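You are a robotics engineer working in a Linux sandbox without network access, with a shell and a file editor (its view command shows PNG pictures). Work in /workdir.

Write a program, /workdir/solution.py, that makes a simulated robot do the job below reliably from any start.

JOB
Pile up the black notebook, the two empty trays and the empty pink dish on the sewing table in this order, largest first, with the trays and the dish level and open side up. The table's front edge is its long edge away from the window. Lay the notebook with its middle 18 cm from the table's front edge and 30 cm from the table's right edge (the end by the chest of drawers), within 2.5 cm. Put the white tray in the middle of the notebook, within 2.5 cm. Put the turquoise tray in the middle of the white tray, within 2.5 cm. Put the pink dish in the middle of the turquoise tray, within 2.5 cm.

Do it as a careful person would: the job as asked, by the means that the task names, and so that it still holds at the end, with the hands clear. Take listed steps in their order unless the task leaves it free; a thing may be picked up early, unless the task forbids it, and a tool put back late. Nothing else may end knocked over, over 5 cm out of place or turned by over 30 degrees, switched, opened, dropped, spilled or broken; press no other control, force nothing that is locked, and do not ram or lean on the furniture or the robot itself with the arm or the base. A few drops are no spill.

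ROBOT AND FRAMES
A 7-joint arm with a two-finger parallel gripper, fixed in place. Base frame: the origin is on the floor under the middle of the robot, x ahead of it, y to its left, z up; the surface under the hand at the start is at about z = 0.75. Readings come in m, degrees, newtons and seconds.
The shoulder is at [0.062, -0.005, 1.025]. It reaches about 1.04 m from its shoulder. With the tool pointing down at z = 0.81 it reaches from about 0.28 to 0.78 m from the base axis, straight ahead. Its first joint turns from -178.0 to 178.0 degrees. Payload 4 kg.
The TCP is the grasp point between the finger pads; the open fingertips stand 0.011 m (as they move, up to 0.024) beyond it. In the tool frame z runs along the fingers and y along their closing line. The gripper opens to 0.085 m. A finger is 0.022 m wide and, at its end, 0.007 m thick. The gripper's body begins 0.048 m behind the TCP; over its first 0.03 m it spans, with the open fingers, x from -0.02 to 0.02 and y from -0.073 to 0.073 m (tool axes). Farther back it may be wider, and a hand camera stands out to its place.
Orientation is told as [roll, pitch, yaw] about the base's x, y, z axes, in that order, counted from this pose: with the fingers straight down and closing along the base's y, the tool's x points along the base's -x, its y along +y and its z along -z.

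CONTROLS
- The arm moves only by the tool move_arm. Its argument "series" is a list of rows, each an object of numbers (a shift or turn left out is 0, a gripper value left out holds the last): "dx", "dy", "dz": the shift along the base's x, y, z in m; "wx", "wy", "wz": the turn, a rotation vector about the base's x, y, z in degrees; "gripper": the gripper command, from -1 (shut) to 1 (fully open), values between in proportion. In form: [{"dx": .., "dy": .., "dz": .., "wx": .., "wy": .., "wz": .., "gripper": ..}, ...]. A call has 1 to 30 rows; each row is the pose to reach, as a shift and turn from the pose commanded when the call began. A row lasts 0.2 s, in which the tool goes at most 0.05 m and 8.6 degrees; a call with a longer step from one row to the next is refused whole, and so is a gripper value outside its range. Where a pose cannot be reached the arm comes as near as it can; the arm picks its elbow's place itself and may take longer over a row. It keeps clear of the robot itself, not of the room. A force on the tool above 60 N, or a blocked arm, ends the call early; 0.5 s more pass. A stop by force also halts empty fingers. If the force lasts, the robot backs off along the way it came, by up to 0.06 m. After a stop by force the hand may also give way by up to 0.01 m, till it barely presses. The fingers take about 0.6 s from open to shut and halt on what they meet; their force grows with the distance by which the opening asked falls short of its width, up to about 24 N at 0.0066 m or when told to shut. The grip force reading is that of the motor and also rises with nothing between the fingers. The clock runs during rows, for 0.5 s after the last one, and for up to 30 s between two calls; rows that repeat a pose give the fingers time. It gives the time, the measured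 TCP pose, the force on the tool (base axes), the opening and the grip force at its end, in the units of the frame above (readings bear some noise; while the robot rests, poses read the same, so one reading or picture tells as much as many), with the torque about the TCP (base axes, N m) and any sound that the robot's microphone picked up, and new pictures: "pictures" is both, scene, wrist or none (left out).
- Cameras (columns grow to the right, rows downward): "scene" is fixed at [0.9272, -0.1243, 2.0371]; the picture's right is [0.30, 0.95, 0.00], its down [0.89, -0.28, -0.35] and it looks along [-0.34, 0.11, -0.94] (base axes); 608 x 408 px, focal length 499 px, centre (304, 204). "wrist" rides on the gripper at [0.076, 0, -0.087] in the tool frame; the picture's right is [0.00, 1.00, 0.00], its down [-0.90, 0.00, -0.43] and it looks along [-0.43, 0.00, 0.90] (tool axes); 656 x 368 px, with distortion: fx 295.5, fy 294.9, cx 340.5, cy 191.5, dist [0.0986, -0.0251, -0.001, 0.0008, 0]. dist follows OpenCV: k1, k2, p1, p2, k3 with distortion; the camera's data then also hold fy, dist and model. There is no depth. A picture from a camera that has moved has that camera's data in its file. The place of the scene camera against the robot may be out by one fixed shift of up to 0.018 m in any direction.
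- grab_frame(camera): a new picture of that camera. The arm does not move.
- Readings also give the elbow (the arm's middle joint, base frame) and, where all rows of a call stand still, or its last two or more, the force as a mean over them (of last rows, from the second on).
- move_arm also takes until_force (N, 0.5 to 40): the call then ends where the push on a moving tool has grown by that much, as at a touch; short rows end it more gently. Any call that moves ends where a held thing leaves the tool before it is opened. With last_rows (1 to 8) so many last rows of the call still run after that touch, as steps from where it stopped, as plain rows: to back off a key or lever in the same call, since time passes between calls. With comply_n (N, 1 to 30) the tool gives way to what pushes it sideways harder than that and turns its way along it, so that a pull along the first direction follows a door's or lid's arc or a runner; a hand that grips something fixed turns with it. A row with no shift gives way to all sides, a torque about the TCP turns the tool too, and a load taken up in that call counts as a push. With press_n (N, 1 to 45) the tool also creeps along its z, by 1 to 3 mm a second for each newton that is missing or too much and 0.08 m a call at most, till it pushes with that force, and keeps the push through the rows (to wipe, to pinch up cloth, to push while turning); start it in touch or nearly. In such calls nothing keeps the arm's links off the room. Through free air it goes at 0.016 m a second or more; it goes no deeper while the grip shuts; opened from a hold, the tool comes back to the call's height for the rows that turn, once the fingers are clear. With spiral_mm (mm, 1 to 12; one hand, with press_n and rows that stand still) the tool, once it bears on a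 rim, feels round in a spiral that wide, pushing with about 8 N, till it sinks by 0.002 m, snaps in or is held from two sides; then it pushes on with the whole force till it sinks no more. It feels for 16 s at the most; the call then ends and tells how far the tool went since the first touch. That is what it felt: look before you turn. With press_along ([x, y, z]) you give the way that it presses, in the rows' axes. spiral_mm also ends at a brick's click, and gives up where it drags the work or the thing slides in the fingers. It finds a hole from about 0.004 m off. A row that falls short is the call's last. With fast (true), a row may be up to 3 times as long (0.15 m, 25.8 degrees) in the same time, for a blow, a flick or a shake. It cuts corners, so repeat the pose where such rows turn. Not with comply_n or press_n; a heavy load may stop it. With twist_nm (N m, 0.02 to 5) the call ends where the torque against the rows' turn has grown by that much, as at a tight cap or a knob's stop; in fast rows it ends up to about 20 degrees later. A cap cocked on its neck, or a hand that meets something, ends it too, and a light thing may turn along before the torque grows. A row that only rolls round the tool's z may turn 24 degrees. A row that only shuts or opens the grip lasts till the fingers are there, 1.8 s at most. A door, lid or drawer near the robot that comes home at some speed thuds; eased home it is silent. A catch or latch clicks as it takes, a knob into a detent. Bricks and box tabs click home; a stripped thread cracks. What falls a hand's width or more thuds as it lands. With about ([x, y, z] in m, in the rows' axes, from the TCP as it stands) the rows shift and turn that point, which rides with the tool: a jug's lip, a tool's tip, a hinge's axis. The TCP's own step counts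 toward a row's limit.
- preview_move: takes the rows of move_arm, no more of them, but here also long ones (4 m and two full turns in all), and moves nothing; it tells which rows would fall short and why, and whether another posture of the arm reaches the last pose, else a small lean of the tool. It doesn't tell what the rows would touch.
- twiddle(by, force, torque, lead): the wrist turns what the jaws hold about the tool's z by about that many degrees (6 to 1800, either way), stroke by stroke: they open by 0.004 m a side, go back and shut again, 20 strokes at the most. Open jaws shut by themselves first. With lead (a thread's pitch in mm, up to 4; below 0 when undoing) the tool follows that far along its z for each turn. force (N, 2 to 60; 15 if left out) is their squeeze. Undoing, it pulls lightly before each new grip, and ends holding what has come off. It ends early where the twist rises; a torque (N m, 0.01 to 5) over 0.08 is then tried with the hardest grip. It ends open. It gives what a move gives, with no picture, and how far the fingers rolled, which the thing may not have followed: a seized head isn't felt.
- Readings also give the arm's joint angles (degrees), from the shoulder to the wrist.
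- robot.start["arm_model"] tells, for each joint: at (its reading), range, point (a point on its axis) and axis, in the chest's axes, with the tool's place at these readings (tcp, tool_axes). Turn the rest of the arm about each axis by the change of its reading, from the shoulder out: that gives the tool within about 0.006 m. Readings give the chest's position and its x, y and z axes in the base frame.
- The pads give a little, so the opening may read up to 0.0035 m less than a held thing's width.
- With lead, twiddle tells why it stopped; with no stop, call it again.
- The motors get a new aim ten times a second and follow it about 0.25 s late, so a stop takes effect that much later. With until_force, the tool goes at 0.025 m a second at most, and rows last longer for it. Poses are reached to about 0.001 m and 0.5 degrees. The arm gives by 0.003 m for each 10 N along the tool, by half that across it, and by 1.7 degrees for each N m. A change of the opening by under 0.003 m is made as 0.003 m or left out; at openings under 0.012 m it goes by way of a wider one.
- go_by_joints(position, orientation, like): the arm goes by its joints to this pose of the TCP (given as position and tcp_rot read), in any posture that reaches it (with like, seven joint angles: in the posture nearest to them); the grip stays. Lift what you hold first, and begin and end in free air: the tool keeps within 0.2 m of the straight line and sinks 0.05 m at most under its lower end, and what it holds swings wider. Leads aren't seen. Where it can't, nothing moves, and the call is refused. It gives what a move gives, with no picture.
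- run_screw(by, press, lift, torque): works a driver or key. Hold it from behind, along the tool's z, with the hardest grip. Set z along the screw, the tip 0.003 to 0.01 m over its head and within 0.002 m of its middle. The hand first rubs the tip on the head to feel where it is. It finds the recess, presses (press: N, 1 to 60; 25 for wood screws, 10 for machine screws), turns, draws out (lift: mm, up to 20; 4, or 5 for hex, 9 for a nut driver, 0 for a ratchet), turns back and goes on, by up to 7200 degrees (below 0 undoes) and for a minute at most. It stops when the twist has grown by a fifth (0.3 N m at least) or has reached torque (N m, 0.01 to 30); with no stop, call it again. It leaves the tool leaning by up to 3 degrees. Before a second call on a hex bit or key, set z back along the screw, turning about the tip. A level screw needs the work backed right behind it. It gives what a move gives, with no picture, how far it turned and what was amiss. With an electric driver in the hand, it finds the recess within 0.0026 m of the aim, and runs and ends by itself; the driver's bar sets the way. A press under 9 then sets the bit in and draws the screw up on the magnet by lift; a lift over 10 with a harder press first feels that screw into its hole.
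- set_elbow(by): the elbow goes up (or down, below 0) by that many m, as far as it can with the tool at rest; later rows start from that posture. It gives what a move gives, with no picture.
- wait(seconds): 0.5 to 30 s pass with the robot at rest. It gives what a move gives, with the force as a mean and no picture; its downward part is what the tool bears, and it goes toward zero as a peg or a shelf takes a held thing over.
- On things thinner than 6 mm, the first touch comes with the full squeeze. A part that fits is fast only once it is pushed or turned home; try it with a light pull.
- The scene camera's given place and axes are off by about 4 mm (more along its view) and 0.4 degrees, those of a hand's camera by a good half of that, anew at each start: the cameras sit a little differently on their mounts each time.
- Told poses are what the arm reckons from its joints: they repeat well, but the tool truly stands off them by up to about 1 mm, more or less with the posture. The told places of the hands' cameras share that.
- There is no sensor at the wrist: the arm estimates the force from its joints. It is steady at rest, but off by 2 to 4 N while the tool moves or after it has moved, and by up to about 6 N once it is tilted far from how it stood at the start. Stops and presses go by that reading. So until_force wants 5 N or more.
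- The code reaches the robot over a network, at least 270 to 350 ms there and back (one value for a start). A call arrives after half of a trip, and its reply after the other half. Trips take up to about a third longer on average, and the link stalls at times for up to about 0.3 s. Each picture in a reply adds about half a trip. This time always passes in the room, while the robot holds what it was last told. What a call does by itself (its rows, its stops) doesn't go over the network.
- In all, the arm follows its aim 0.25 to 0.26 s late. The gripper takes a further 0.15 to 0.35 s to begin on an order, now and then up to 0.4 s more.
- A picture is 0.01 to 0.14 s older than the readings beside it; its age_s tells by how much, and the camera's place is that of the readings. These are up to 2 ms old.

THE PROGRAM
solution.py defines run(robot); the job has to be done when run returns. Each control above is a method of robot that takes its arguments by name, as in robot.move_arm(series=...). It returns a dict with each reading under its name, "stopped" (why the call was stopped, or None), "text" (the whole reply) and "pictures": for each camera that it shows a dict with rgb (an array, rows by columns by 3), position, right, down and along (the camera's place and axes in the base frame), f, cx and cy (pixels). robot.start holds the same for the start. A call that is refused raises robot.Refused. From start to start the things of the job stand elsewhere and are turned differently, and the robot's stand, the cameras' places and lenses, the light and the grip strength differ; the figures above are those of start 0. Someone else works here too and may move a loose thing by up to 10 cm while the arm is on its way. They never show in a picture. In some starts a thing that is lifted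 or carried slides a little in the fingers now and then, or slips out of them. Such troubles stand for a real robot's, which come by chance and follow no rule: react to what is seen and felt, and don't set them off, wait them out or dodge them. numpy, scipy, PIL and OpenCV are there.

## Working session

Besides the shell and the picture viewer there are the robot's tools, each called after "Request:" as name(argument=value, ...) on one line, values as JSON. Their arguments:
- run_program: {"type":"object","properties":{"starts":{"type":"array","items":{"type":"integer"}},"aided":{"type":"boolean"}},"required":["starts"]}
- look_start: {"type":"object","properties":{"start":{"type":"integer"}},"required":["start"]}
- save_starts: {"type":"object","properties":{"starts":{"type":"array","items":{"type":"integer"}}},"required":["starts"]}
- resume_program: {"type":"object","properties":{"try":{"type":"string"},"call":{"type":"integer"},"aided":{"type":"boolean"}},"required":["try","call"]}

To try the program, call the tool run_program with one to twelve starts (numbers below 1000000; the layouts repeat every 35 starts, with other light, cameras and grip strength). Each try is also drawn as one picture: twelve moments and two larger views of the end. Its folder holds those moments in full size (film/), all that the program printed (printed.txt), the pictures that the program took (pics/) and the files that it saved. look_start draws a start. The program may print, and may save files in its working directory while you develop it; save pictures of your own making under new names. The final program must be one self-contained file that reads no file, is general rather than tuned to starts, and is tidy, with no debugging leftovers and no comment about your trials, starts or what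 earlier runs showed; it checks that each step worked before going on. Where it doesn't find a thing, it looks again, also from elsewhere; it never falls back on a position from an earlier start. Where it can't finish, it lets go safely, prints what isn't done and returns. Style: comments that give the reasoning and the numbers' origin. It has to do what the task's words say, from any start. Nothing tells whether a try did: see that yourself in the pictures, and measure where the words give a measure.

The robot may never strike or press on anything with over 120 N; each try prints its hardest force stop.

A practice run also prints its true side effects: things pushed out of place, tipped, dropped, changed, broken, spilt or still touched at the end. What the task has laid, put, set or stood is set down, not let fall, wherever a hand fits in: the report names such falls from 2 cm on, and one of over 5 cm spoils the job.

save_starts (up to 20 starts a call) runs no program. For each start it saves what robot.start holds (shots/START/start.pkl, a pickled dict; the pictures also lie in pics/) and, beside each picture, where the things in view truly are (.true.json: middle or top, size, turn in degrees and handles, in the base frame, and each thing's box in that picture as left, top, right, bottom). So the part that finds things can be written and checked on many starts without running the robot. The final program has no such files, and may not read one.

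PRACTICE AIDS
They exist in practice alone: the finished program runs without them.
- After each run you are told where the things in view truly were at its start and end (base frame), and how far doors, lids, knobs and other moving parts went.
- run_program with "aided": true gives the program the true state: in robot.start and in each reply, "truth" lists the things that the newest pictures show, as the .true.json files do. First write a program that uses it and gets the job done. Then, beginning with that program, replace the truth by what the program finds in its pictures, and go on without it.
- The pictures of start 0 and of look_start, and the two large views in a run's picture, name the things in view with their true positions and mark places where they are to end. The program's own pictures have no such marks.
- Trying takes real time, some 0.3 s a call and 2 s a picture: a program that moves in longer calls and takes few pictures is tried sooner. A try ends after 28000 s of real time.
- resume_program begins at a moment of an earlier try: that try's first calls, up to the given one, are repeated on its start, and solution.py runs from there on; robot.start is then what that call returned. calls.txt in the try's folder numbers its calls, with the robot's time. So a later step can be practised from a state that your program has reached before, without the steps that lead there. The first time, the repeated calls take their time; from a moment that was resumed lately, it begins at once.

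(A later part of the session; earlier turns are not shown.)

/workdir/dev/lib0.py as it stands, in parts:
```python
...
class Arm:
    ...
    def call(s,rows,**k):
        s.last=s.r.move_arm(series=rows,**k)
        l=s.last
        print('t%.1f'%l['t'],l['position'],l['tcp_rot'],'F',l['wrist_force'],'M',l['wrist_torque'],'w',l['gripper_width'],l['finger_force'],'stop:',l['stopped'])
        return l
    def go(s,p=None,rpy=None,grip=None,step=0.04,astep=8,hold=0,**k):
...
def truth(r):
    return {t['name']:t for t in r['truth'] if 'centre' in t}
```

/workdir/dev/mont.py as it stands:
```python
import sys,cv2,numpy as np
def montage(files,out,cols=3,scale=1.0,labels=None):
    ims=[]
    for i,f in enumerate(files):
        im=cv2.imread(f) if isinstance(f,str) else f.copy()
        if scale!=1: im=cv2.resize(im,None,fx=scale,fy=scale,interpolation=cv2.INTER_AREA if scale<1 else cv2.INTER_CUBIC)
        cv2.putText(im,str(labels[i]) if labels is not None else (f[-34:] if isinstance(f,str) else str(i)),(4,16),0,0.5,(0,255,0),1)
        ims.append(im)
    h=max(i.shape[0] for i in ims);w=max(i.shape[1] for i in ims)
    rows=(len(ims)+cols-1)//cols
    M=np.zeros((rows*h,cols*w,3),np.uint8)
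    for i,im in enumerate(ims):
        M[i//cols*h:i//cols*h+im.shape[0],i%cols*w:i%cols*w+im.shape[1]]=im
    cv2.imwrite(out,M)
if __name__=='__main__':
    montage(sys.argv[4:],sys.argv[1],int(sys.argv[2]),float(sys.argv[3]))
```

View /workdir/dev/m1.png

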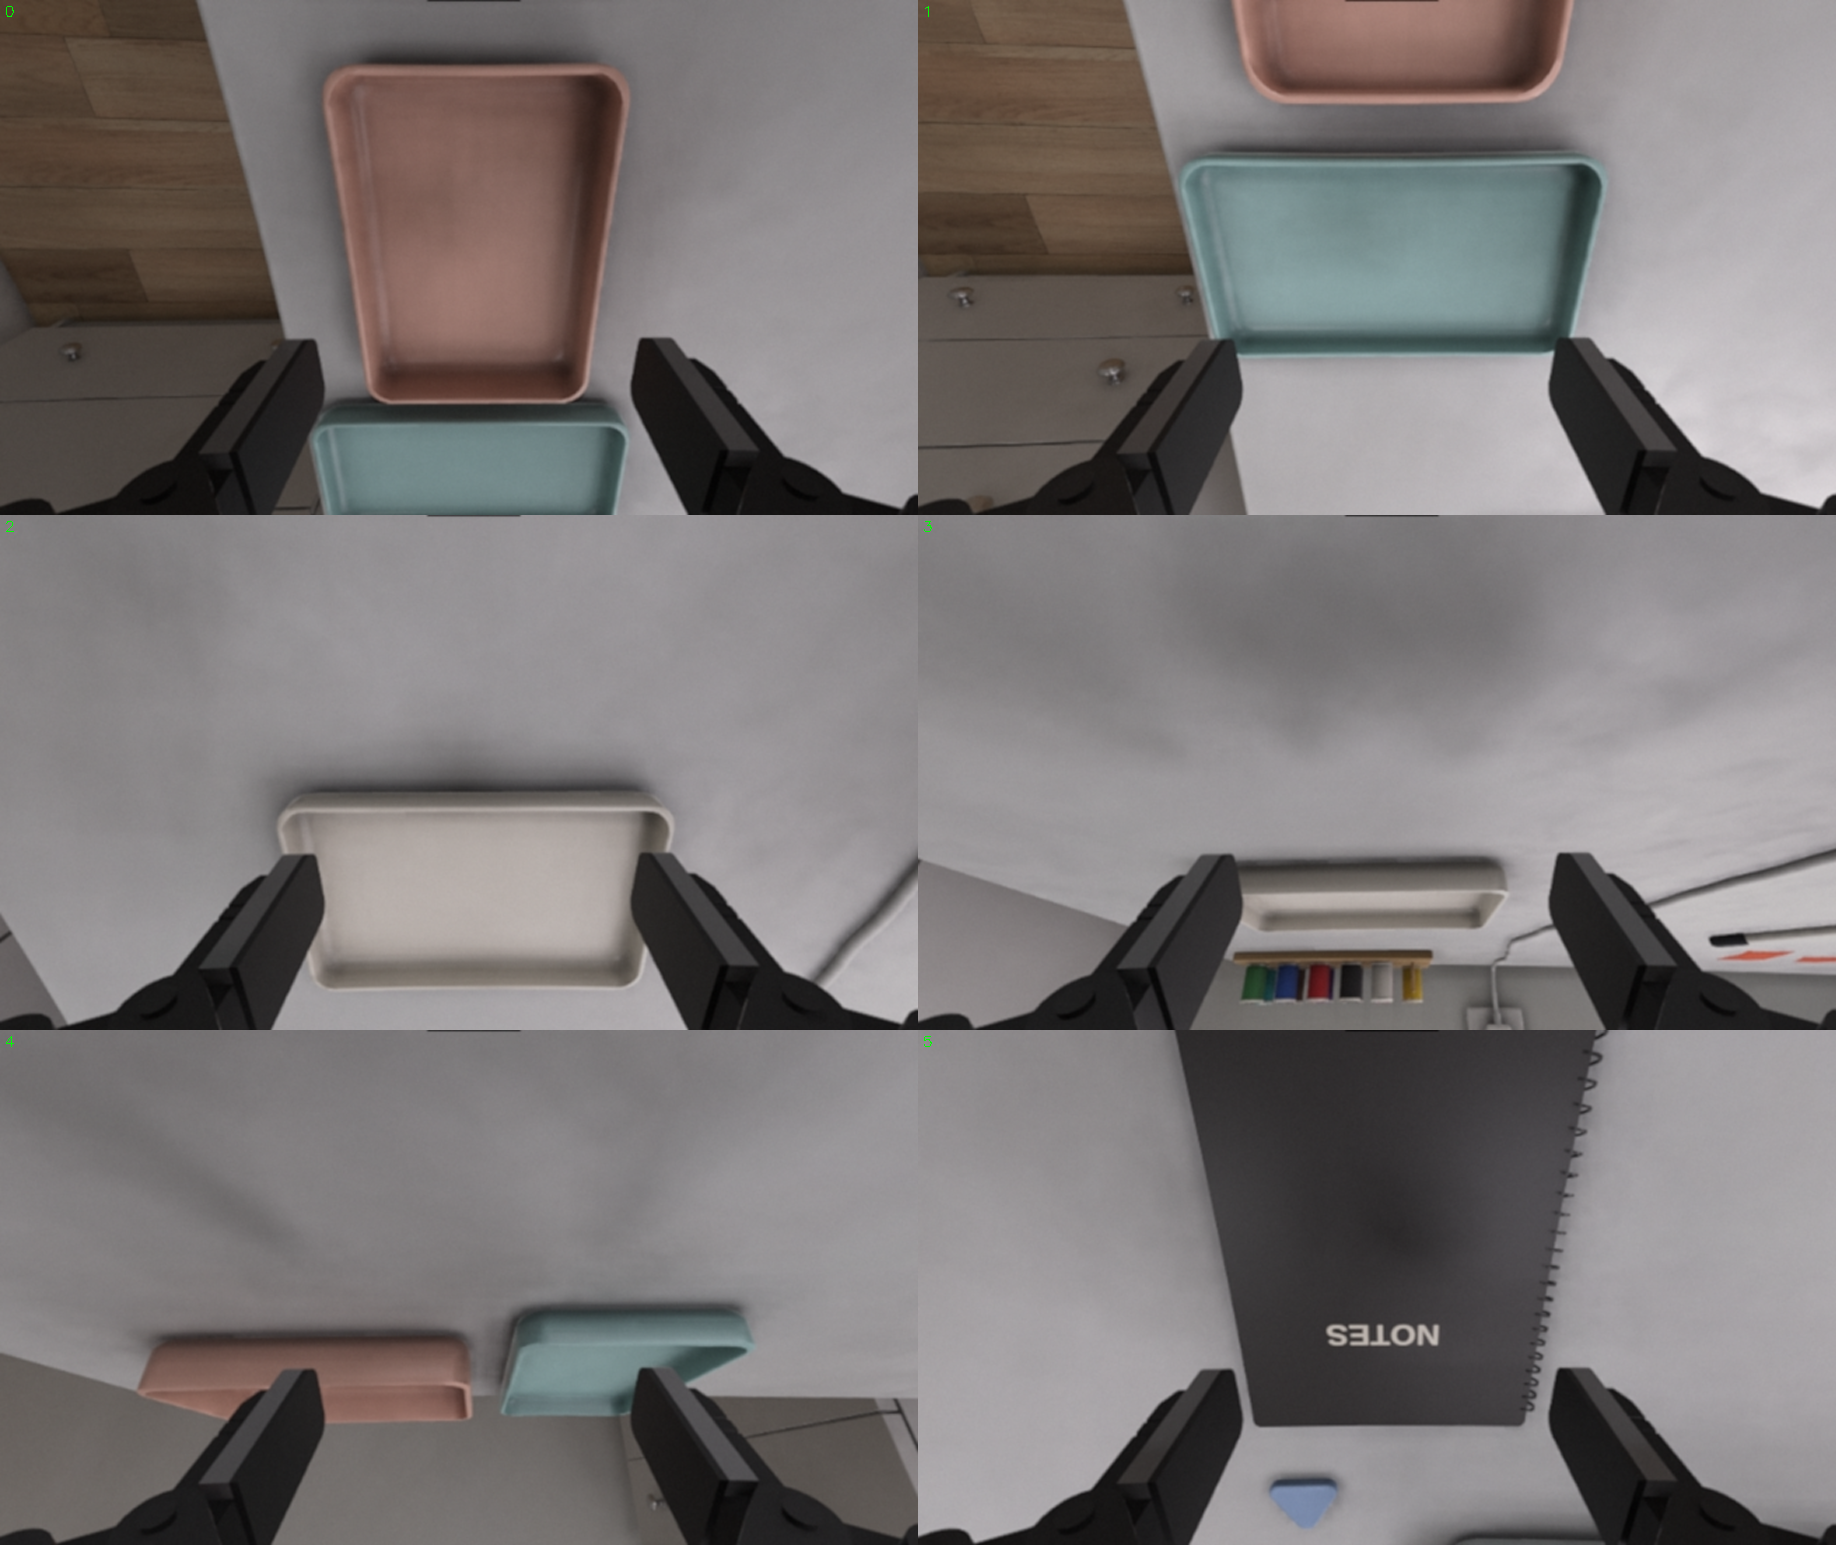

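```bash
cd /workdir; cat >> dev/lib0.py <<'E'
def G(w): return float(np.clip(w/0.0852*2-1,-1,1))
def show(a,name,*things):
    r=a.r.move_arm(series=[dict(dx=0.0)],pictures='both'); a.last=r
    pickle.dump(r,open(f'{name}.pkl','wb'))
    T=truth(r)
    print('--',name,r['position'],r['tcp_rot'],r['wrist_force'],r['gripper_width'],r['finger_force'],[(n,T[n]['centre'],T[n]['yaw'],T[n]['tilt'],T[n]['foot_top_z']) for n in things if n in T])
    return T
def grip(a,w,n=1): return a.call([dict(gripper=G(w))]*n)
E
cat > dev/e2.py <<'E'
def run(robot):
    a=Arm(robot)
    W,Tq,P,N='clip tray','bobbin tray','button dish','notebook'
    a.go([0.42,0.0,1.15])
    a.last=robot.go_by_joints(position=[0.45,0,1.15],orientation=[0,0,90],like=[0,10,0,85,0,85,-90]); print(a.last['text'])
    T=show(a,'top',W,Tq,P,N)
    goal=np.array([0.41,-0.06])
    # finger lengths
    a.go([0.41,0.10,0.79],[0,0,90])
    for w in (0.085,0.06,0.03,0.015,0.0):
        grip(a,w,2)
        a.go(a.p*[1,1,0]+[0,0,0.75],until_force=6,step=0.003)
        a.go(a.p*[1,1,0]+[0,0,0.785])
    a.go([0.41,0.2,0.84],grip=1)
    T=show(a,'n0',N)
    c=T[N]['centre']
    a.go([c[0],c[1],0.785])
    a.go([c[0],c[1],0.76],until_force=6,step=0.004)
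    d=goal-np.array(c[:2])
    a.call([dict(dx=0)]*3,press_n=10)
    a.call([dict(dx=d[0]*i/28,dy=d[1]*i/28) for i in list(range(1,29))+[28,28]],press_n=10)
    a.go(a.p+[0,0,0.08],grip=G(0.025))
    T=show(a,'n1',N,W)
    for k in range(2):
        c=T[W]['centre']
        a.go([c[0]-0.0535,c[1],0.81 if k else 0.84],[0,0,90])
        T=show(a,'w0',W)
    c=T[W]['centre']; y=T[W]['yaw']+90
    u=np.array([np.cos(np.radians(y)),np.sin(np.radians(y))])
    g=np.array(c[:2])-0.0535*u
    a.go([*g,0.80],[0,0,90+y])
    a.go([*g,0.780],until_force=8,step=0.005)
    show(a,'w1',W)
    grip(a,0,2)
    show(a,'w2',W)
    a.go(a.p+[0,0,0.04],step=0.01)
    show(a,'w3',W)
    n=T[N]['centre']
    a.go([n[0],n[1]-0.0535,0.82],[0,0,180],step=0.02,astep=5)
    show(a,'w4',W,N)
    a.go(a.p*[1,1,0]+[0,0,0.785],until_force=6,step=0.003)
    show(a,'w5',W,N)
    grip(a,0.02,2)
    a.go(a.p+[0,0,0.06])
    T=show(a,'w6',W,N,Tq)
    for k in range(2):
        c=T[Tq]['centre']
        a.go([c[0],c[1],0.81 if k else 0.84],[0,0,90+T[Tq]['yaw']+90],grip=G(0.05))
        T=show(a,'t0',Tq,W)
    c=T[Tq]['centre']
    a.go([c[0],c[1],0.776],until_force=8,step=0.005)
    show(a,'t1',Tq)
    grip(a,0.085,3)
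    show(a,'t2',Tq)
    a.go(a.p+[0,0,0.05],step=0.01)
    T=show(a,'t3',Tq,W)
    n=T[W]['centre']
    a.go([n[0],n[1],0.82],[0,0,180+T[W]['yaw']],step=0.02,astep=5)
    show(a,'t4',Tq,W)
    a.go(a.p*[1,1,0]+[0,0,0.78],until_force=6,step=0.003)
    show(a,'t5',Tq,W)
    grip(a,0.05,2)
    a.go(a.p+[0,0,0.06])
    T=show(a,'t6',W,N,Tq,P)
E
cat dev/lib0.py dev/e2.py > solution.py
```

```text
(no output)
```

Request:
run_program(starts=[2], aided=true)

```text
start 2: the program ran to its end; ended at 130 s after 62 calls; force stops 0; side effects: chalk was pushed out of place; picture: runs/004_start2/film.png
truly, at the start (base frame, m): notebook middle [0.435, 0.377, 0.756], turned -90.0 degrees; front of the sewing table top [0.355, 0.5, 0.75], turned -90.0 degrees; clip tray middle [0.615, -0.003, 0.759], turned -90.0 degrees; bobbin tray middle [0.513, -0.258, 0.758], turned -90.0 degrees; clip tray top [0.615, -0.003, 0.753], turned -90.0 degrees; button dish middle [0.364, -0.259, 0.762], turned -90.0 degrees; stitch length dial middle [0.615, 0.239, 0.9], turned to 60.0 degrees (shut 0.0, open 120.0); power switch middle [0.65, 0.166, 0.796], turned to 24.0 degrees (shut 0.0, open 24.0); sewing machine middle [0.657, 0.387, 0.92], turned -90.0 degrees; tailor's chalk middle [0.531, 0.08, 0.753], turned -90.0 degrees; bobbin cover catch middle [0.672, 0.463, 0.833], slid to -0.0 (shut 0.0, open 0.004); accessory drawer middle [0.586, 0.483, 0.778], slid to 0.0 (shut 0.0, open 0.056); bobbin cover middle [0.667, 0.495, 0.831], turned to -0.0 degrees (shut 0.0, open 150.0); lower basket panel middle [0.664, 0.593, 0.821], its own corners [[0.546, 0.69, 0.789], [0.552, 0.486, 0.832], [0.785, 0.494, 0.837], [0.753, 0.636, 0.77]], 89% lying open; upper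 basket panel middle [0.664, 0.594, 0.822], its own corners [[0.546, 0.691, 0.789], [0.552, 0.487, 0.833], [0.785, 0.495, 0.839], [0.758, 0.642, 0.762]], 89% lying open
truly, at the end (base frame, m): notebook middle [0.411, -0.059, 0.756], turned -90.0 degrees; front of the sewing table top [0.355, 0.5, 0.75], turned -90.0 degrees; clip tray middle [0.413, -0.073, 0.772], turned 0.0 degrees; bobbin tray middle [0.514, -0.258, 0.758], turned -90.0 degrees; clip tray top [0.413, -0.073, 0.766], turned 0.0 degrees; button dish middle [0.364, -0.259, 0.762], turned -90.0 degrees; tailor's chalk middle [0.536, -0.054, 0.753], turned 21.0 degrees; stitch length dial middle [0.615, 0.239, 0.9], turned to 60.0 degrees (shut 0.0, open 120.0)
truly, parts that move: stitch length dial turns from 0 (shut) to 120 (open) degrees: 60 at the start, 60 to 60 on the way, 60 at the end; power switch turns from 0 (shut) to 24 (open) degrees: 24 at the start, 24 to 24 on the way, 24 at the end; bobbin cover catch slides from 0 (shut) to 4 (open) mm: -0 at the start, -0 to -0 on the way, -0 at the end; accessory drawer slides from 0 (shut) to 56 (open) mm: 0 at the start, 0 to 0 on the way, 0 at the end; bobbin cover turns from 0 (shut) to 150 (open) degrees: -0 at the start, -0 to -0 on the way, -0 at the end; handwheel turns from 0 (shut) to 360 (open) degrees: 0 at the start, 0 to 0 on the way, 0 at the end; presser foot slides from 0 (shut) to 9 (open) mm: 1 at the start, 1 to 1 on the way, 1 at the end
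29, -0.2579, 0.8096] [0.0, 0.1, 90.2] F [1.2, 0.0, 0.1] M [0.02, 0.18, 0.01] w 0.05 0.1 stop: None
-- t0 [0.5128, -0.2581, 0.81] [-0.1, 0.1, 90.2] [1.0, -0.2, 0.3] 0.05 0.0 [('bobbin tray', [0.513, -0.258, 0.758], -90.0, 0, [0.75, 0.766]), ('clip tray', [0.412, -0.059, 0.772], 0.0, 0, [0.763, 0.781])]
t105.9 [0.5133, -0.258, 0.7755] [0.0, 0.1, 90.2] F [0.4, 0.0, -0.1] M [-0.04, -0.14, 0.0] w 0.05 0.0 stop: None
-- t1 [0.5132, -0.2579, 0.7757] [-0.1, 0.1, 90.2] [0.2, -0.2, -0.1] 0.05 0.1 [('bobbin tray', [0.513, -0.258, 0.758], -90.0, 0, [0.75, 0.766])]
t109.3 [0.5131, -0.258, 0.7768] [0.0, -0.3, 90.2] F [0.1, 0.0, 2.1] M [0.05, -0.3, -0.05] w 0.0851 0.7 stop: None
-- t2 [0.5131, -0.258, 0.7768] [0.0, -0.3, 90.2] [0.0, -0.6, 2.1] 0.0851 0.9 [('bobbin tray', [0.514, -0.258, 0.758], -90.0, 0, [0.75, 0.766])]
t112.7 [0.513, -0.2575, 0.8262] [0.1, -0.3, 90.2] F [0.8, -1.4, -1.0] M [0.16, -0.02, 0.04] w 0.0847 0.0 stop: None
-- t3 [0.5129, -0.2575, 0.8257] [0.1, -0.4, 90.2] [0.8, -1.3, -0.9] 0.0847 0.1 [('bobbin tray', [0.514, -0.258, 0.758], -90.0, 0, [0.75, 0.766]), ('clip tray', [0.412, -0.059, 0.772], 0.0, 0, [0.763, 0.781])]
t118.5 [0.4127, -0.0598, 0.821] [0.2, 0.3, 179.8] F [0.7, 0.4, 1.4] M [-0.08, 0.05, -0.04] w 0.0847 0.1 stop: None
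-- t4 [0.4124, -0.0597, 0.8206] [0.1, 0.2, 179.7] [0.6, 0.1, 1.0] 0.0847 0.1 [('bobbin tray', [0.514, -0.258, 0.758], -90.0, 0, [0.75, 0.766]), ('clip tray', [0.412, -0.059, 0.772], 0.0, 0, [0.763, 0.781])]
t123.7 [0.4126, -0.059, 0.786] [0.0, 0.2, 179.7] F [-0.1, -0.8, 2.0] M [0.2, 0.02, 0.01] w 0.0851 0.3 stop: stopped in row 14: the force on the tool changed by as much as was asked; the commanded pose now lies on the row's line, as far along as the tool got
-- t5 [0.4126, -0.059, 0.786] [0.0, 0.2, 179.7] [0.3, -0.7, 1.3] 0.0851 0.7 [('bobbin tray', [0.514, -0.258, 0.758], -90.0, 0, [0.75, 0.766]), ('clip tray', [0.412, -0.059, 0.772], 0.0, 0, [0.763, 0.781])]
t127.0 [0.4146, -0.0567, 0.7944] [-1.2, 0.7, 179.8] F [1.5, 3.9, 20.0] M [0.74, 0.23, -0.05] w 0.0517 5.4 stop: None
t128.3 [0.4127, -0.0592, 0.8456] [0.1, 0.4, 179.6] F [0.4, -0.9, -0.6] M [-0.05, 0.04, 0.05] w 0.0503 0.0 stop: None
-- t6 [0.4125, -0.0589, 0.8457] [0.1, 0.3, 179.6] [0.6, -0.3, -0.6] 0.0503 0.0 [('clip tray', [0.413, -0.073, 0.772], 0.0, 0, [0.763, 0.781]), ('notebook', [0.411, -0.059, 0.756], -90.0, 0, [0.75, 0.763]), ('bobbin tray', [0.514, -0.258, 0.758], -90.0, 0, [0.75, 0.766]), ('button dish', [0.364, -0.259, 0.762], -90.0, 0, [0.75, 0.774])]
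```

```bash
cd /workdir; grep -v '^t[0-9].*stop: None' runs/004_start2/printed.txt | sed 's/stopped in row.*/STOP/' | cut -c1-260 | head -48; cat > dev/pm.py <<'E'
import pickle,cv2,sys
sys.path.insert(0,'dev')
from mont import montage
d=sys.argv[1]; ims=[];L=[]
for n in sys.argv[4:]:
    n,_,c=n.partition(':')
    r=pickle.load(open(f'{d}/{n}.pkl','rb'))
    ims.append(r['pictures'][c or 'wrist']['rgb'][...,::-1].copy());L.append(n)
montage(ims,'dev/m1.png',int(sys.argv[2]),float(sys.argv[3]),L)
E
python3 dev/pm.py runs/004_start2 3 0.9 top w0 w1 w3 w4 w5 w6 t1 t2
```

```text
t: 16.7
position: [0.4503, -0.0002, 1.1502]
tcp_rot: [0.1, 0.1, 90.2]
wrist_force: [0.9, -1.1, -0.4]
wrist_torque: [0.1, 0.01, -0.08]
gripper_width: 0.0851
finger_force: 0.2
joint angles: [4.8, 10.4, 6.3, 75.8, -1.1, 94.0, -88.4]
elbow: [0.1367, 0.0009, 1.438]
chest position: [0.0001, 0.0002, 1.0249]
chest axes: [[1.0, 0.0, 0.0], [0.0, 1.0, 0.0], [0.0, 0.0, 1.0]]
-- top [0.4503, -0.0002, 1.1502] [0.1, 0.1, 90.2] [0.7, -0.7, -0.4] 0.0851 0.0 [('clip tray', [0.615, -0.003, 0.759], -90.0, 0, [0.75, 0.768]), ('bobbin tray', [0.513, -0.258, 0.758], -90.0, 0, [0.75, 0.766]), ('button dish', [0.364, -0.259, 0.762], -90.0, 0, 
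t25.8 [0.4101, 0.1005, 0.7609] [0.0, -0.1, 89.8] F [0.9, -1.0, 0.6] M [0.08, -0.09, 0.27] w 0.0851 0.2 stop: STOP
t31.1 [0.41, 0.1001, 0.769] [0.0, -0.1, 89.8] F [1.3, -0.3, 0.6] M [-0.08, 0.15, -0.06] w 0.0604 0.1 stop: STOP
t36.0 [0.4101, 0.0999, 0.7734] [-0.1, -0.1, 89.8] F [0.8, -0.2, 1.1] M [-0.04, 0.29, 0.02] w 0.0304 0.1 stop: STOP
t40.7 [0.4098, 0.0997, 0.7741] [-0.1, -0.1, 89.8] F [0.6, -0.7, 0.5] M [0.06, -0.14, -0.03] w 0.0152 0.3 stop: STOP
t45.5 [0.41, 0.1005, 0.7741] [-0.1, -0.1, 89.8] F [0.8, 0.1, 0.3] M [-0.09, 0.18, 0.16] w 0.0 33.1 stop: STOP
-- n0 [0.4103, 0.1996, 0.8401] [-0.3, -0.3, 89.7] [1.3, -0.1, -0.6] 0.0847 0.1 [('notebook', [0.435, 0.377, 0.756], -90.0, 0, [0.75, 0.763])]
t54.0 [0.4355, 0.3771, 0.7738] [0.0, -0.1, 89.7] F [1.1, 0.7, 0.3] M [-0.05, -0.08, 0.15] w 0.0851 0.7 stop: STOP
t63.7 [0.4098, -0.0603, 0.8468] [0.0, -0.2, 89.7] F [0.1, -0.1, -0.4] M [0.03, 0.01, -0.03] w 0.0253 0.0 stop: STOP
-- n1 [0.4099, -0.0601, 0.846] [-0.1, -0.1, 89.8] [-0.3, 0.0, -0.2] 0.0253 0.2 [('notebook', [0.411, -0.059, 0.756], -90.0, 0, [0.75, 0.763]), ('clip tray', [0.616, -0.003, 0.759], -90.0, 0, [0.75, 0.768])]
-- w0 [0.5624, -0.0035, 0.84] [-0.1, -0.1, 89.8] [0.6, 0.0, 0.2] 0.0253 0.1 [('clip tray', [0.616, -0.003, 0.759], -90.0, 0, [0.75, 0.768])]
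-- w0 [0.5625, -0.003, 0.8102] [0.4, 0.1, 90.3] [1.5, -1.0, 0.2] 0.0253 0.0 [('clip tray', [0.616, -0.003, 0.759], -90.0, 0, [0.75, 0.768])]
-- w1 [0.5633, -0.0025, 0.7804] [-0.1, -0.1, 89.8] [1.1, -0.1, 0.1] 0.0253 0.0 [('clip tray', [0.616, -0.003, 0.759], -90.0, 0, [0.75, 0.768])]
-- w2 [0.5632, -0.0025, 0.7803] [-0.1, -0.1, 89.8] [1.0, 0.0, -0.2] 0.0029 38.7 [('clip tray', [0.616, -0.004, 0.759], -90.0, 0, [0.75, 0.768])]
-- w3 [0.5632, -0.0031, 0.8202] [-0.1, -0.1, 89.8] [0.9, 0.4, -1.0] 0.0029 38.4 [('clip tray', [0.617, -0.004, 0.799], -90.0, 0, [0.79, 0.808])]
-- w4 [0.4109, -0.1123, 0.8199] [-0.3, -0.1, 179.9] [1.1, -0.3, -1.7] 0.0029 38.4 [('clip tray', [0.412, -0.059, 0.799], 0.0, 0, [0.789, 0.808]), ('notebook', [0.411, -0.059, 0.756], -90.0, 0, [0.75, 0.763])]
t90.9 [0.4113, -0.1123, 0.7934] [-0.3, -0.1, 179.9] F [0.2, 0.3, 0.7] M [-0.03, -0.12, 0.14] w 0.0029 38.8 stop: STOP
-- w5 [0.4115, -0.1124, 0.7934] [-0.3, -0.1, 179.9] [0.3, 0.1, 0.5] 0.0029 38.6 [('clip tray', [0.412, -0.059, 0.772], 0.0, 0, [0.763, 0.781]), ('notebook', [0.411, -0.059, 0.756], -90.0, 0, [0.75, 0.763])]
-- w6 [0.4101, -0.1118, 0.8531] [-0.1, 0.1, 179.9] [1.2, 1.3, -0.5] 0.0199 0.0 [('clip tray', [0.412, -0.059, 0.772], 0.0, 0, [0.763, 0.781]), ('notebook', [0.411, -0.059, 0.756], -90.0, 0, [0.75, 0.763]), ('bobbin tray', [0.513, -0.258, 0.758], -90.0, 0, [0.7
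-- t0 [0.514, -0.2585, 0.8402] [-0.1, 0.1, 90.2] [0.6, -0.4, 0.4] 0.05 0.0 [('bobbin tray', [0.513, -0.258, 0.758], -90.0, 0, [0.75, 0.766]), ('clip tray', [0.412, -0.059, 0.772], 0.0, 0, [0.763, 0.781])]
-- t0 [0.5128, -0.2581, 0.81] [-0.1, 0.1, 90.2] [1.0, -0.2, 0.3] 0.05 0.0 [('bobbin tray', [0.513, -0.258, 0.758], -90.0, 0, [0.75, 0.766]), ('clip tray', [0.412, -0.059, 0.772], 0.0, 0, [0.763, 0.781])]
-- t1 [0.5132, -0.2579, 0.7757] [-0.1, 0.1, 90.2] [0.2, -0.2, -0.1] 0.05 0.1 [('bobbin tray', [0.513, -0.258, 0.758], -90.0, 0, [0.75, 0.766])]
-- t2 [0.5131, -0.258, 0.7768] [0.0, -0.3, 90.2] [0.0, -0.6, 2.1] 0.0851 0.9 [('bobbin tray', [0.514, -0.258, 0.758], -90.0, 0, [0.75, 0.766])]
-- t3 [0.5129, -0.2575, 0.8257] [0.1, -0.4, 90.2] [0.8, -1.3, -0.9] 0.0847 0.1 [('bobbin tray', [0.514, -0.258, 0.758], -90.0, 0, [0.75, 0.766]), ('clip tray', [0.412, -0.059, 0.772], 0.0, 0, [0.763, 0.781])]
-- t4 [0.4124, -0.0597, 0.8206] [0.1, 0.2, 179.7] [0.6, 0.1, 1.0] 0.0847 0.1 [('bobbin tray', [0.514, -0.258, 0.758], -90.0, 0, [0.75, 0.766]), ('clip tray', [0.412, -0.059, 0.772], 0.0, 0, [0.763, 0.781])]
t123.7 [0.4126, -0.059, 0.786] [0.0, 0.2, 179.7] F [-0.1, -0.8, 2.0] M [0.2, 0.02, 0.01] w 0.0851 0.3 stop: STOP
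-- t5 [0.4126, -0.059, 0.786] [0.0, 0.2, 179.7] [0.3, -0.7, 1.3] 0.0851 0.7 [('bobbin tray', [0.514, -0.258, 0.758], -90.0, 0, [0.75, 0.766]), ('clip tray', [0.412, -0.059, 0.772], 0.0, 0, [0.763, 0.781])]
-- t6 [0.4125, -0.0589, 0.8457] [0.1, 0.3, 179.6] [0.6, -0.3, -0.6] 0.0503 0.0 [('clip tray', [0.413, -0.073, 0.772], 0.0, 0, [0.763, 0.781]), ('notebook', [0.411, -0.059, 0.756], -90.0, 0, [0.75, 0.763]), ('bobbin tray', [0.514, -0.258, 0.758], -90.0, 0, [0.7
```

View /workdir/dev/m1.png

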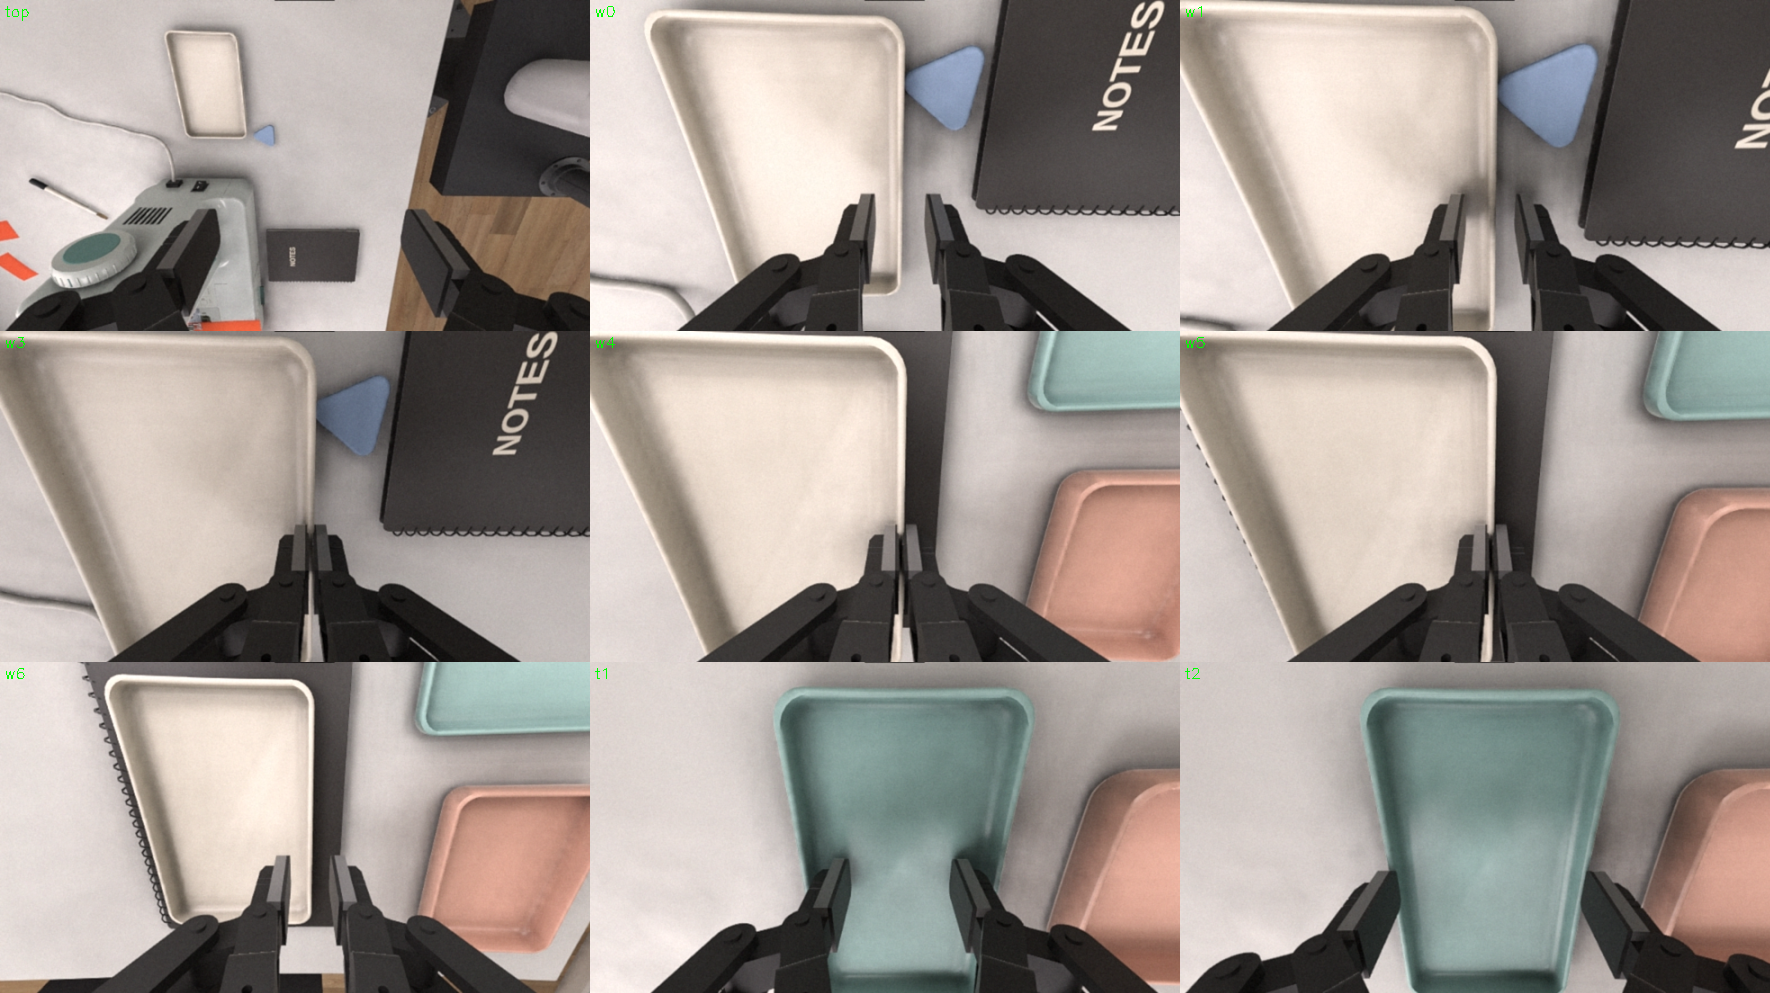

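```bash
cd /workdir; grep -B3 '^t63.7' runs/004_start2/printed.txt | cut -c1-400; grep -n -B1 -- '-- w6' runs/004_start2/printed.txt | cut -c1-100; sed -n 44,52p runs/004_start2/calls.txt
cat > dev/e3.py <<'E'
def run(robot):
    a=Arm(robot)
    W,Tq,P,N='clip tray','bobbin tray','button dish','notebook'
    T=show(a,'s',W,Tq,P,N)
    c=T[Tq]['centre']; n=T[W]['centre']
    g=np.array(c[:2])-[0.0435,0]
    a.go([*g,0.81],[0,0,90],grip=G(0.02))
    a.go([*g,0.780],until_force=8,step=0.005)
    show(a,'t1',Tq)
    grip(a,0,1)
    show(a,'t2',Tq)
    a.go(a.p+[0,0,0.04],step=0.01)
    T=show(a,'t3',Tq)
    a.go([n[0],n[1]-0.0435+0.004,0.82],[0,0,180],step=0.02,astep=5)
    T=show(a,'t4',Tq,W)
    d=np.array(T[W]['centre'])+[0,0.004,0]-T[Tq]['centre']; d[2]=-0.004
    a.go(a.p+d)
    T=show(a,'t4b',Tq,W)
    a.go(a.p*[1,1,0]+[0,0,0.79],until_force=6,step=0.003)
    show(a,'t5',Tq,W)
    grip(a,0.008,1)
    show(a,'t5b',Tq,W)
    a.go(a.p+[0,0,0.06],step=0.01)
    T=show(a,'t6',W,N,Tq,P)
    c=T[P]['centre']; n=T[Tq]['centre']
    g=np.array(c[:2])+[0,-0.0485]
    a.go([*g,0.82],[0,0,180],grip=G(0.02))
    a.go([*g,0.782],until_force=8,step=0.005)
    grip(a,0,1)
    a.go(a.p+[0,0,0.05],step=0.01)
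    T=show(a,'p3',P)
    # aligned touch
    a.go([n[0],n[1]-0.0485,0.83],[0,0,180],step=0.02,astep=5)
    a.go(a.p*[1,1,0]+[0,0,0.80],until_force=6,step=0.003)
    T=show(a,'p4',P,Tq,W)
    a.go(a.p*[1,1,0]+[0,0,0.83])
    a.go([n[0]-0.0485,n[1],0.83],[0,0,90],step=0.02,astep=5)
    a.go(a.p*[1,1,0]+[0,0,0.80],until_force=6,step=0.003)
    T=show(a,'p5',P,Tq,W)
    grip(a,0.02,1)
    a.go(a.p+[0,0,0.06],step=0.01)
    T=show(a,'p6',W,N,Tq,P)
    a.go([n[0],n[1]-0.1,0.87],[0,0,90],grip=1)
    a.go([n[0],n[1]-0.13,0.82],[0,-40,90])
    T=show(a,'p7',W,N,Tq,P)
E
cat dev/lib0.py dev/e3.py > solution.py
```

```text
t54.0 [0.4355, 0.3771, 0.7738] [0.0, -0.1, 89.7] F [1.1, 0.7, 0.3] M [-0.05, -0.08, 0.15] w 0.0851 0.7 stop: stopped in row 6: the force on the tool changed by as much as was asked; the commanded pose now lies on the row's line, as far along as the tool got
t55.4 [0.4357, 0.3771, 0.7736] [0.0, -0.1, 89.7] F [-0.1, -1.3, 11.6] M [-0.17, 0.07, 0.18] w 0.0857 2.1 stop: None
t62.2 [0.4111, -0.0578, 0.7735] [-0.2, -0.1, 89.8] F [1.6, 5.1, 9.7] M [0.06, 0.18, 0.21] w 0.0857 3.0 stop: None
t63.7 [0.4098, -0.0603, 0.8468] [0.0, -0.2, 89.7] F [0.1, -0.1, -0.4] M [0.03, 0.01, -0.03] w 0.0253 0.0 stop: stopped in row 2: the held thing left the tool; the commanded pose is now the measured one
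54-t95.2 [0.4103, -0.1119, 0.8538] [0.0, 0.2, 179.9] F [1.3, 1.3, -0.2] M [-0.17, 0.11, 0.0] w 0.019
55:-- w6 [0.4101, -0.1118, 0.8531] [-0.1, 0.1, 179.9] [1.2, 1.3, -0.5] 0.0199 0.0 [('clip tray', [0.
44 95.2 s move_arm
45 96.2 s move_arm
46 99.8 s move_arm
47 100.8 s move_arm
48 102.2 s move_arm
49 103.2 s move_arm
50 105.9 s move_arm
51 106.9 s move_arm
52 109.3 s move_arm
```

Request:
resume_program(try="004_start2", call=45, aided=true)

```text
start 2: the program ran to its end; ended at 165 s after 36 calls; force stops 0; side effects: chalk was pushed out of place; picture: runs/005_start2/film.png
truly, at the start (base frame, m): notebook middle [0.435, 0.377, 0.756], turned -90.0 degrees; front of the sewing table top [0.355, 0.5, 0.75], turned -90.0 degrees; clip tray middle [0.615, -0.003, 0.759], turned -90.0 degrees; bobbin tray middle [0.513, -0.258, 0.758], turned -90.0 degrees; clip tray top [0.615, -0.003, 0.753], turned -90.0 degrees; button dish middle [0.364, -0.259, 0.762], turned -90.0 degrees; stitch length dial middle [0.615, 0.239, 0.9], turned to 60.0 degrees (shut 0.0, open 120.0); power switch middle [0.65, 0.166, 0.796], turned to 24.0 degrees (shut 0.0, open 24.0); sewing machine middle [0.657, 0.387, 0.92], turned -90.0 degrees; tailor's chalk middle [0.531, 0.08, 0.753], turned -90.0 degrees; bobbin cover catch middle [0.672, 0.463, 0.833], slid to -0.0 (shut 0.0, open 0.004); accessory drawer middle [0.586, 0.483, 0.778], slid to 0.0 (shut 0.0, open 0.056); bobbin cover middle [0.667, 0.495, 0.831], turned to -0.0 degrees (shut 0.0, open 150.0); lower basket panel middle [0.664, 0.593, 0.821], its own corners [[0.546, 0.69, 0.789], [0.552, 0.486, 0.832], [0.785, 0.494, 0.837], [0.753, 0.636, 0.77]], 89% lying open; upper basket panel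 middle [0.664, 0.594, 0.822], its own corners [[0.546, 0.691, 0.789], [0.552, 0.487, 0.833], [0.785, 0.495, 0.839], [0.758, 0.642, 0.762]], 89% lying open
truly, at the end (base frame, m): notebook middle [0.411, -0.059, 0.756], turned -90.0 degrees; front of the sewing table top [0.355, 0.5, 0.75], turned -90.0 degrees; clip tray middle [0.412, -0.064, 0.772], turned 0.0 degrees; bobbin tray middle [0.413, -0.057, 0.775], turned 0.0 degrees; clip tray top [0.412, -0.064, 0.766], turned 0.0 degrees; button dish middle [0.413, -0.058, 0.795], turned 180.0 degrees; tailor's chalk middle [0.536, -0.054, 0.753], turned 21.0 degrees
truly, parts that move: stitch length dial turns from 0 (shut) to 120 (open) degrees: 60 at the start, 60 to 60 on the way, 60 at the end; power switch turns from 0 (shut) to 24 (open) degrees: 24 at the start, 24 to 24 on the way, 24 at the end; bobbin cover catch slides from 0 (shut) to 4 (open) mm: -0 at the start, -0 to -0 on the way, -0 at the end; accessory drawer slides from 0 (shut) to 56 (open) mm: 0 at the start, 0 to 0 on the way, 0 at the end; bobbin cover turns from 0 (shut) to 150 (open) degrees: -0 at the start, -0 to -0 on the way, -0 at the end
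] M [0.32, 0.04, -0.06] w 0.0029 38.3 stop: None
t144.4 [0.4131, -0.1059, 0.8151] [-0.1, 0.1, 179.6] F [0.5, -0.4, 1.3] M [0.09, 0.07, 0.22] w 0.0029 38.6 stop: stopped in row 8: the force on the tool changed by as much as was asked; the commanded pose now lies on the row's line, as far along as the tool got
-- p4 [0.4132, -0.106, 0.8151] [-0.1, 0.1, 179.6] [0.5, -0.5, 1.2] 0.0029 38.3 [('button dish', [0.414, -0.058, 0.795], -90.0, 0, [0.783, 0.807]), ('bobbin tray', [0.413, -0.057, 0.775], 0.0, 0, [0.767, 0.783]), ('clip tray', [0.412, -0.064, 0.772], 0.0, 0, [0.763, 0.781])]
t146.8 [0.4132, -0.1063, 0.8302] [-0.1, 0.3, 179.7] F [1.7, 0.2, -0.3] M [-0.02, 0.1, 0.04] w 0.0029 38.4 stop: None
t151.2 [0.3647, -0.0572, 0.8296] [-0.2, 0.0, 90.4] F [0.6, -1.3, -1.6] M [0.04, -0.06, 0.04] w 0.0029 38.7 stop: None
t153.4 [0.3644, -0.057, 0.8152] [-0.2, 0.0, 89.9] F [0.6, -0.4, -0.1] M [-0.01, -0.05, 0.13] w 0.0029 39.0 stop: stopped in row 7: the force on the tool changed by as much as was asked; the commanded pose now lies on the row's line, as far along as the tool got
-- p5 [0.3644, -0.0571, 0.8152] [-0.2, 0.0, 89.9] [0.8, -0.2, -0.4] 0.0029 38.5 [('button dish', [0.413, -0.058, 0.795], 180.0, 0, [0.783, 0.807]), ('bobbin tray', [0.413, -0.057, 0.775], 0.0, 0, [0.767, 0.783]), ('clip tray', [0.412, -0.064, 0.772], 0.0, 0, [0.763, 0.781])]
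t156.2 [0.3644, -0.0571, 0.8152] [-0.2, 0.0, 89.9] F [0.8, -0.5, -0.8] M [0.04, -0.07, 0.13] w 0.0199 0.0 stop: None
t158.3 [0.3641, -0.0571, 0.8757] [-0.2, 0.0, 89.9] F [1.4, 0.4, -0.7] M [-0.03, 0.12, -0.09] w 0.0199 0.0 stop: None
-- p6 [0.364, -0.0571, 0.8752] [-0.2, 0.0, 89.9] [1.6, 0.6, -0.5] 0.0199 0.2 [('clip tray', [0.412, -0.064, 0.772], 0.0, 0, [0.763, 0.781]), ('notebook', [0.411, -0.059, 0.756], -90.0, 0, [0.75, 0.763]), ('bobbin tray', [0.413, -0.057, 0.775], 0.0, 0, [0.767, 0.783]), ('button dish', [0.413, -0.058, 0.795], 180.0, 0, [0.783, 0.807])]
t161.6 [0.4135, -0.1571, 0.8695] [0.0, -0.2, 90.1] F [-0.6, 0.2, -0.2] M [0.01, -0.12, 0.17] w 0.0847 0.0 stop: None
t163.4 [0.4136, -0.187, 0.8215] [-0.1, -39.8, 90.1] F [4.0, -0.1, 1.3] M [-0.23, 0.44, 0.48] w 0.0847 0.1 stop: None
-- p7 [0.413, -0.1864, 0.8203] [-0.2, -39.9, 90.2] [3.9, -0.6, 1.0] 0.0847 0.1 [('clip tray', [0.412, -0.064, 0.772], 0.0, 0, [0.763, 0.781]), ('notebook', [0.411, -0.059, 0.756], -90.0, 0, [0.75, 0.763]), ('bobbin tray', [0.413, -0.057, 0.775], 0.0, 0, [0.767, 0.783]), ('button dish', [0.413, -0.058, 0.795], 180.0, 0, [0.783, 0.807])]
```

```bash
cd /workdir; sed 's/stopped in row.*/STOP/' runs/005_start2/printed.txt | cut -c1-290 | sed -n 8,26p;  python3 dev/pm.py runs/005_start2 3 0.9 t3 t4b t5 t5b t6 p3 p5 p6 p7
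```

```text
-- t3 [0.4699, -0.2577, 0.8203] [-0.1, -0.3, 90.1] [1.4, 0.3, -0.6] 0.0029 38.8 [('bobbin tray', [0.513, -0.259, 0.799], -90.0, 0, [0.79, 0.807])]
t115.5 [0.4119, -0.0984, 0.8196] [0.2, 0.1, 180.0] F [0.8, -0.9, -1.5] M [0.13, -0.01, 0.14] w 0.0029 38.5 stop: None
-- t4 [0.4119, -0.0987, 0.8195] [0.1, 0.0, 179.8] [0.9, -0.3, -1.7] 0.0029 38.9 [('bobbin tray', [0.413, -0.055, 0.798], 0.0, 0, [0.789, 0.806]), ('clip tray', [0.412, -0.059, 0.772], 0.0, 0, [0.763, 0.781])]
t117.9 [0.4104, -0.0983, 0.8158] [0.1, 0.0, 179.9] F [1.5, 0.2, -1.4] M [0.15, 0.08, 0.05] w 0.0029 38.2 stop: None
-- t4b [0.4108, -0.0983, 0.8161] [0.1, 0.0, 179.9] [1.4, 0.0, -1.1] 0.0029 38.5 [('bobbin tray', [0.412, -0.055, 0.794], 0.0, 0, [0.786, 0.803]), ('clip tray', [0.412, -0.059, 0.772], 0.0, 0, [0.763, 0.781])]
t121.8 [0.4118, -0.0986, 0.7989] [0.1, 0.0, 179.9] F [1.3, -0.3, 0.0] M [-0.09, 0.09, 0.0] w 0.0029 38.5 stop: STOP
-- t5 [0.4118, -0.0986, 0.7989] [0.1, 0.0, 179.9] [1.6, -0.3, -0.2] 0.0029 38.6 [('bobbin tray', [0.413, -0.055, 0.777], 0.0, 0, [0.768, 0.786]), ('clip tray', [0.412, -0.059, 0.772], 0.0, 0, [0.763, 0.781])]
t124.6 [0.4117, -0.0986, 0.7989] [0.1, 0.0, 179.9] F [1.4, -0.2, -0.4] M [-0.02, 0.16, 0.01] w 0.008 0.1 stop: None
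-- t5b [0.4117, -0.0986, 0.7989] [0.1, 0.0, 179.9] [1.2, -0.3, -0.2] 0.008 0.0 [('bobbin tray', [0.413, -0.057, 0.775], 0.0, 0, [0.767, 0.783]), ('clip tray', [0.412, -0.064, 0.772], 0.0, 0, [0.763, 0.781])]
t128.0 [0.4108, -0.0981, 0.8589] [0.2, 0.1, 179.8] F [1.0, -0.2, -0.9] M [-0.01, 0.21, 0.09] w 0.008 0.0 stop: None
-- t6 [0.4108, -0.0981, 0.8589] [0.1, 0.0, 179.9] [0.8, -0.5, -1.1] 0.008 0.1 [('clip tray', [0.412, -0.064, 0.772], 0.0, 0, [0.763, 0.781]), ('notebook', [0.411, -0.059, 0.756], -90.0, 0, [0.75, 0.763]), ('bobbin tray', [0.413, -0.057, 0.775], 0.0, 0, [0.767, 0.783]), ('button dish', [0.3
t131.4 [0.3644, -0.3085, 0.82] [-0.1, 0.1, 179.9] F [0.7, 0.8, 0.1] M [-0.05, 0.16, -0.01] w 0.0199 0.1 stop: None
t133.8 [0.3632, -0.3067, 0.7819] [0.1, 0.0, 179.9] F [1.3, 0.1, 0.2] M [-0.08, 0.12, 0.14] w 0.0199 0.2 stop: None
t135.4 [0.3633, -0.3068, 0.7822] [0.1, 0.0, -179.7] F [1.4, 0.3, 0.3] M [-0.12, 0.08, 0.08] w 0.0029 38.4 stop: None
t137.6 [0.3636, -0.3066, 0.8324] [0.2, 0.1, -179.7] F [0.5, -0.3, -1.1] M [0.0, 0.02, 0.01] w 0.0029 38.7 stop: None
-- p3 [0.3637, -0.3061, 0.8317] [0.2, 0.0, -179.6] [0.6, 0.0, -1.0] 0.0029 38.9 [('button dish', [0.364, -0.258, 0.811], -90.0, 0, [0.799, 0.824])]
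t142.0 [0.4126, -0.1061, 0.8299] [0.0, 0.2, 179.6] F [0.4, -1.9, -0.2] M [0.32, 0.04, -0.06] w 0.0029 38.3 stop: None
t144.4 [0.4131, -0.1059, 0.8151] [-0.1, 0.1, 179.6] F [0.5, -0.4, 1.3] M [0.09, 0.07, 0.22] w 0.0029 38.6 stop: STOP
-- p4 [0.4132, -0.106, 0.8151] [-0.1, 0.1, 179.6] [0.5, -0.5, 1.2] 0.0029 38.3 [('button dish', [0.414, -0.058, 0.795], -90.0, 0, [0.783, 0.807]), ('bobbin tray', [0.413, -0.057, 0.775], 0.0, 0, [0.767, 0.783]), ('clip tray', [0.412, -0.064, 0.772], 0.0, 0, [0.763, 0.781])]
```

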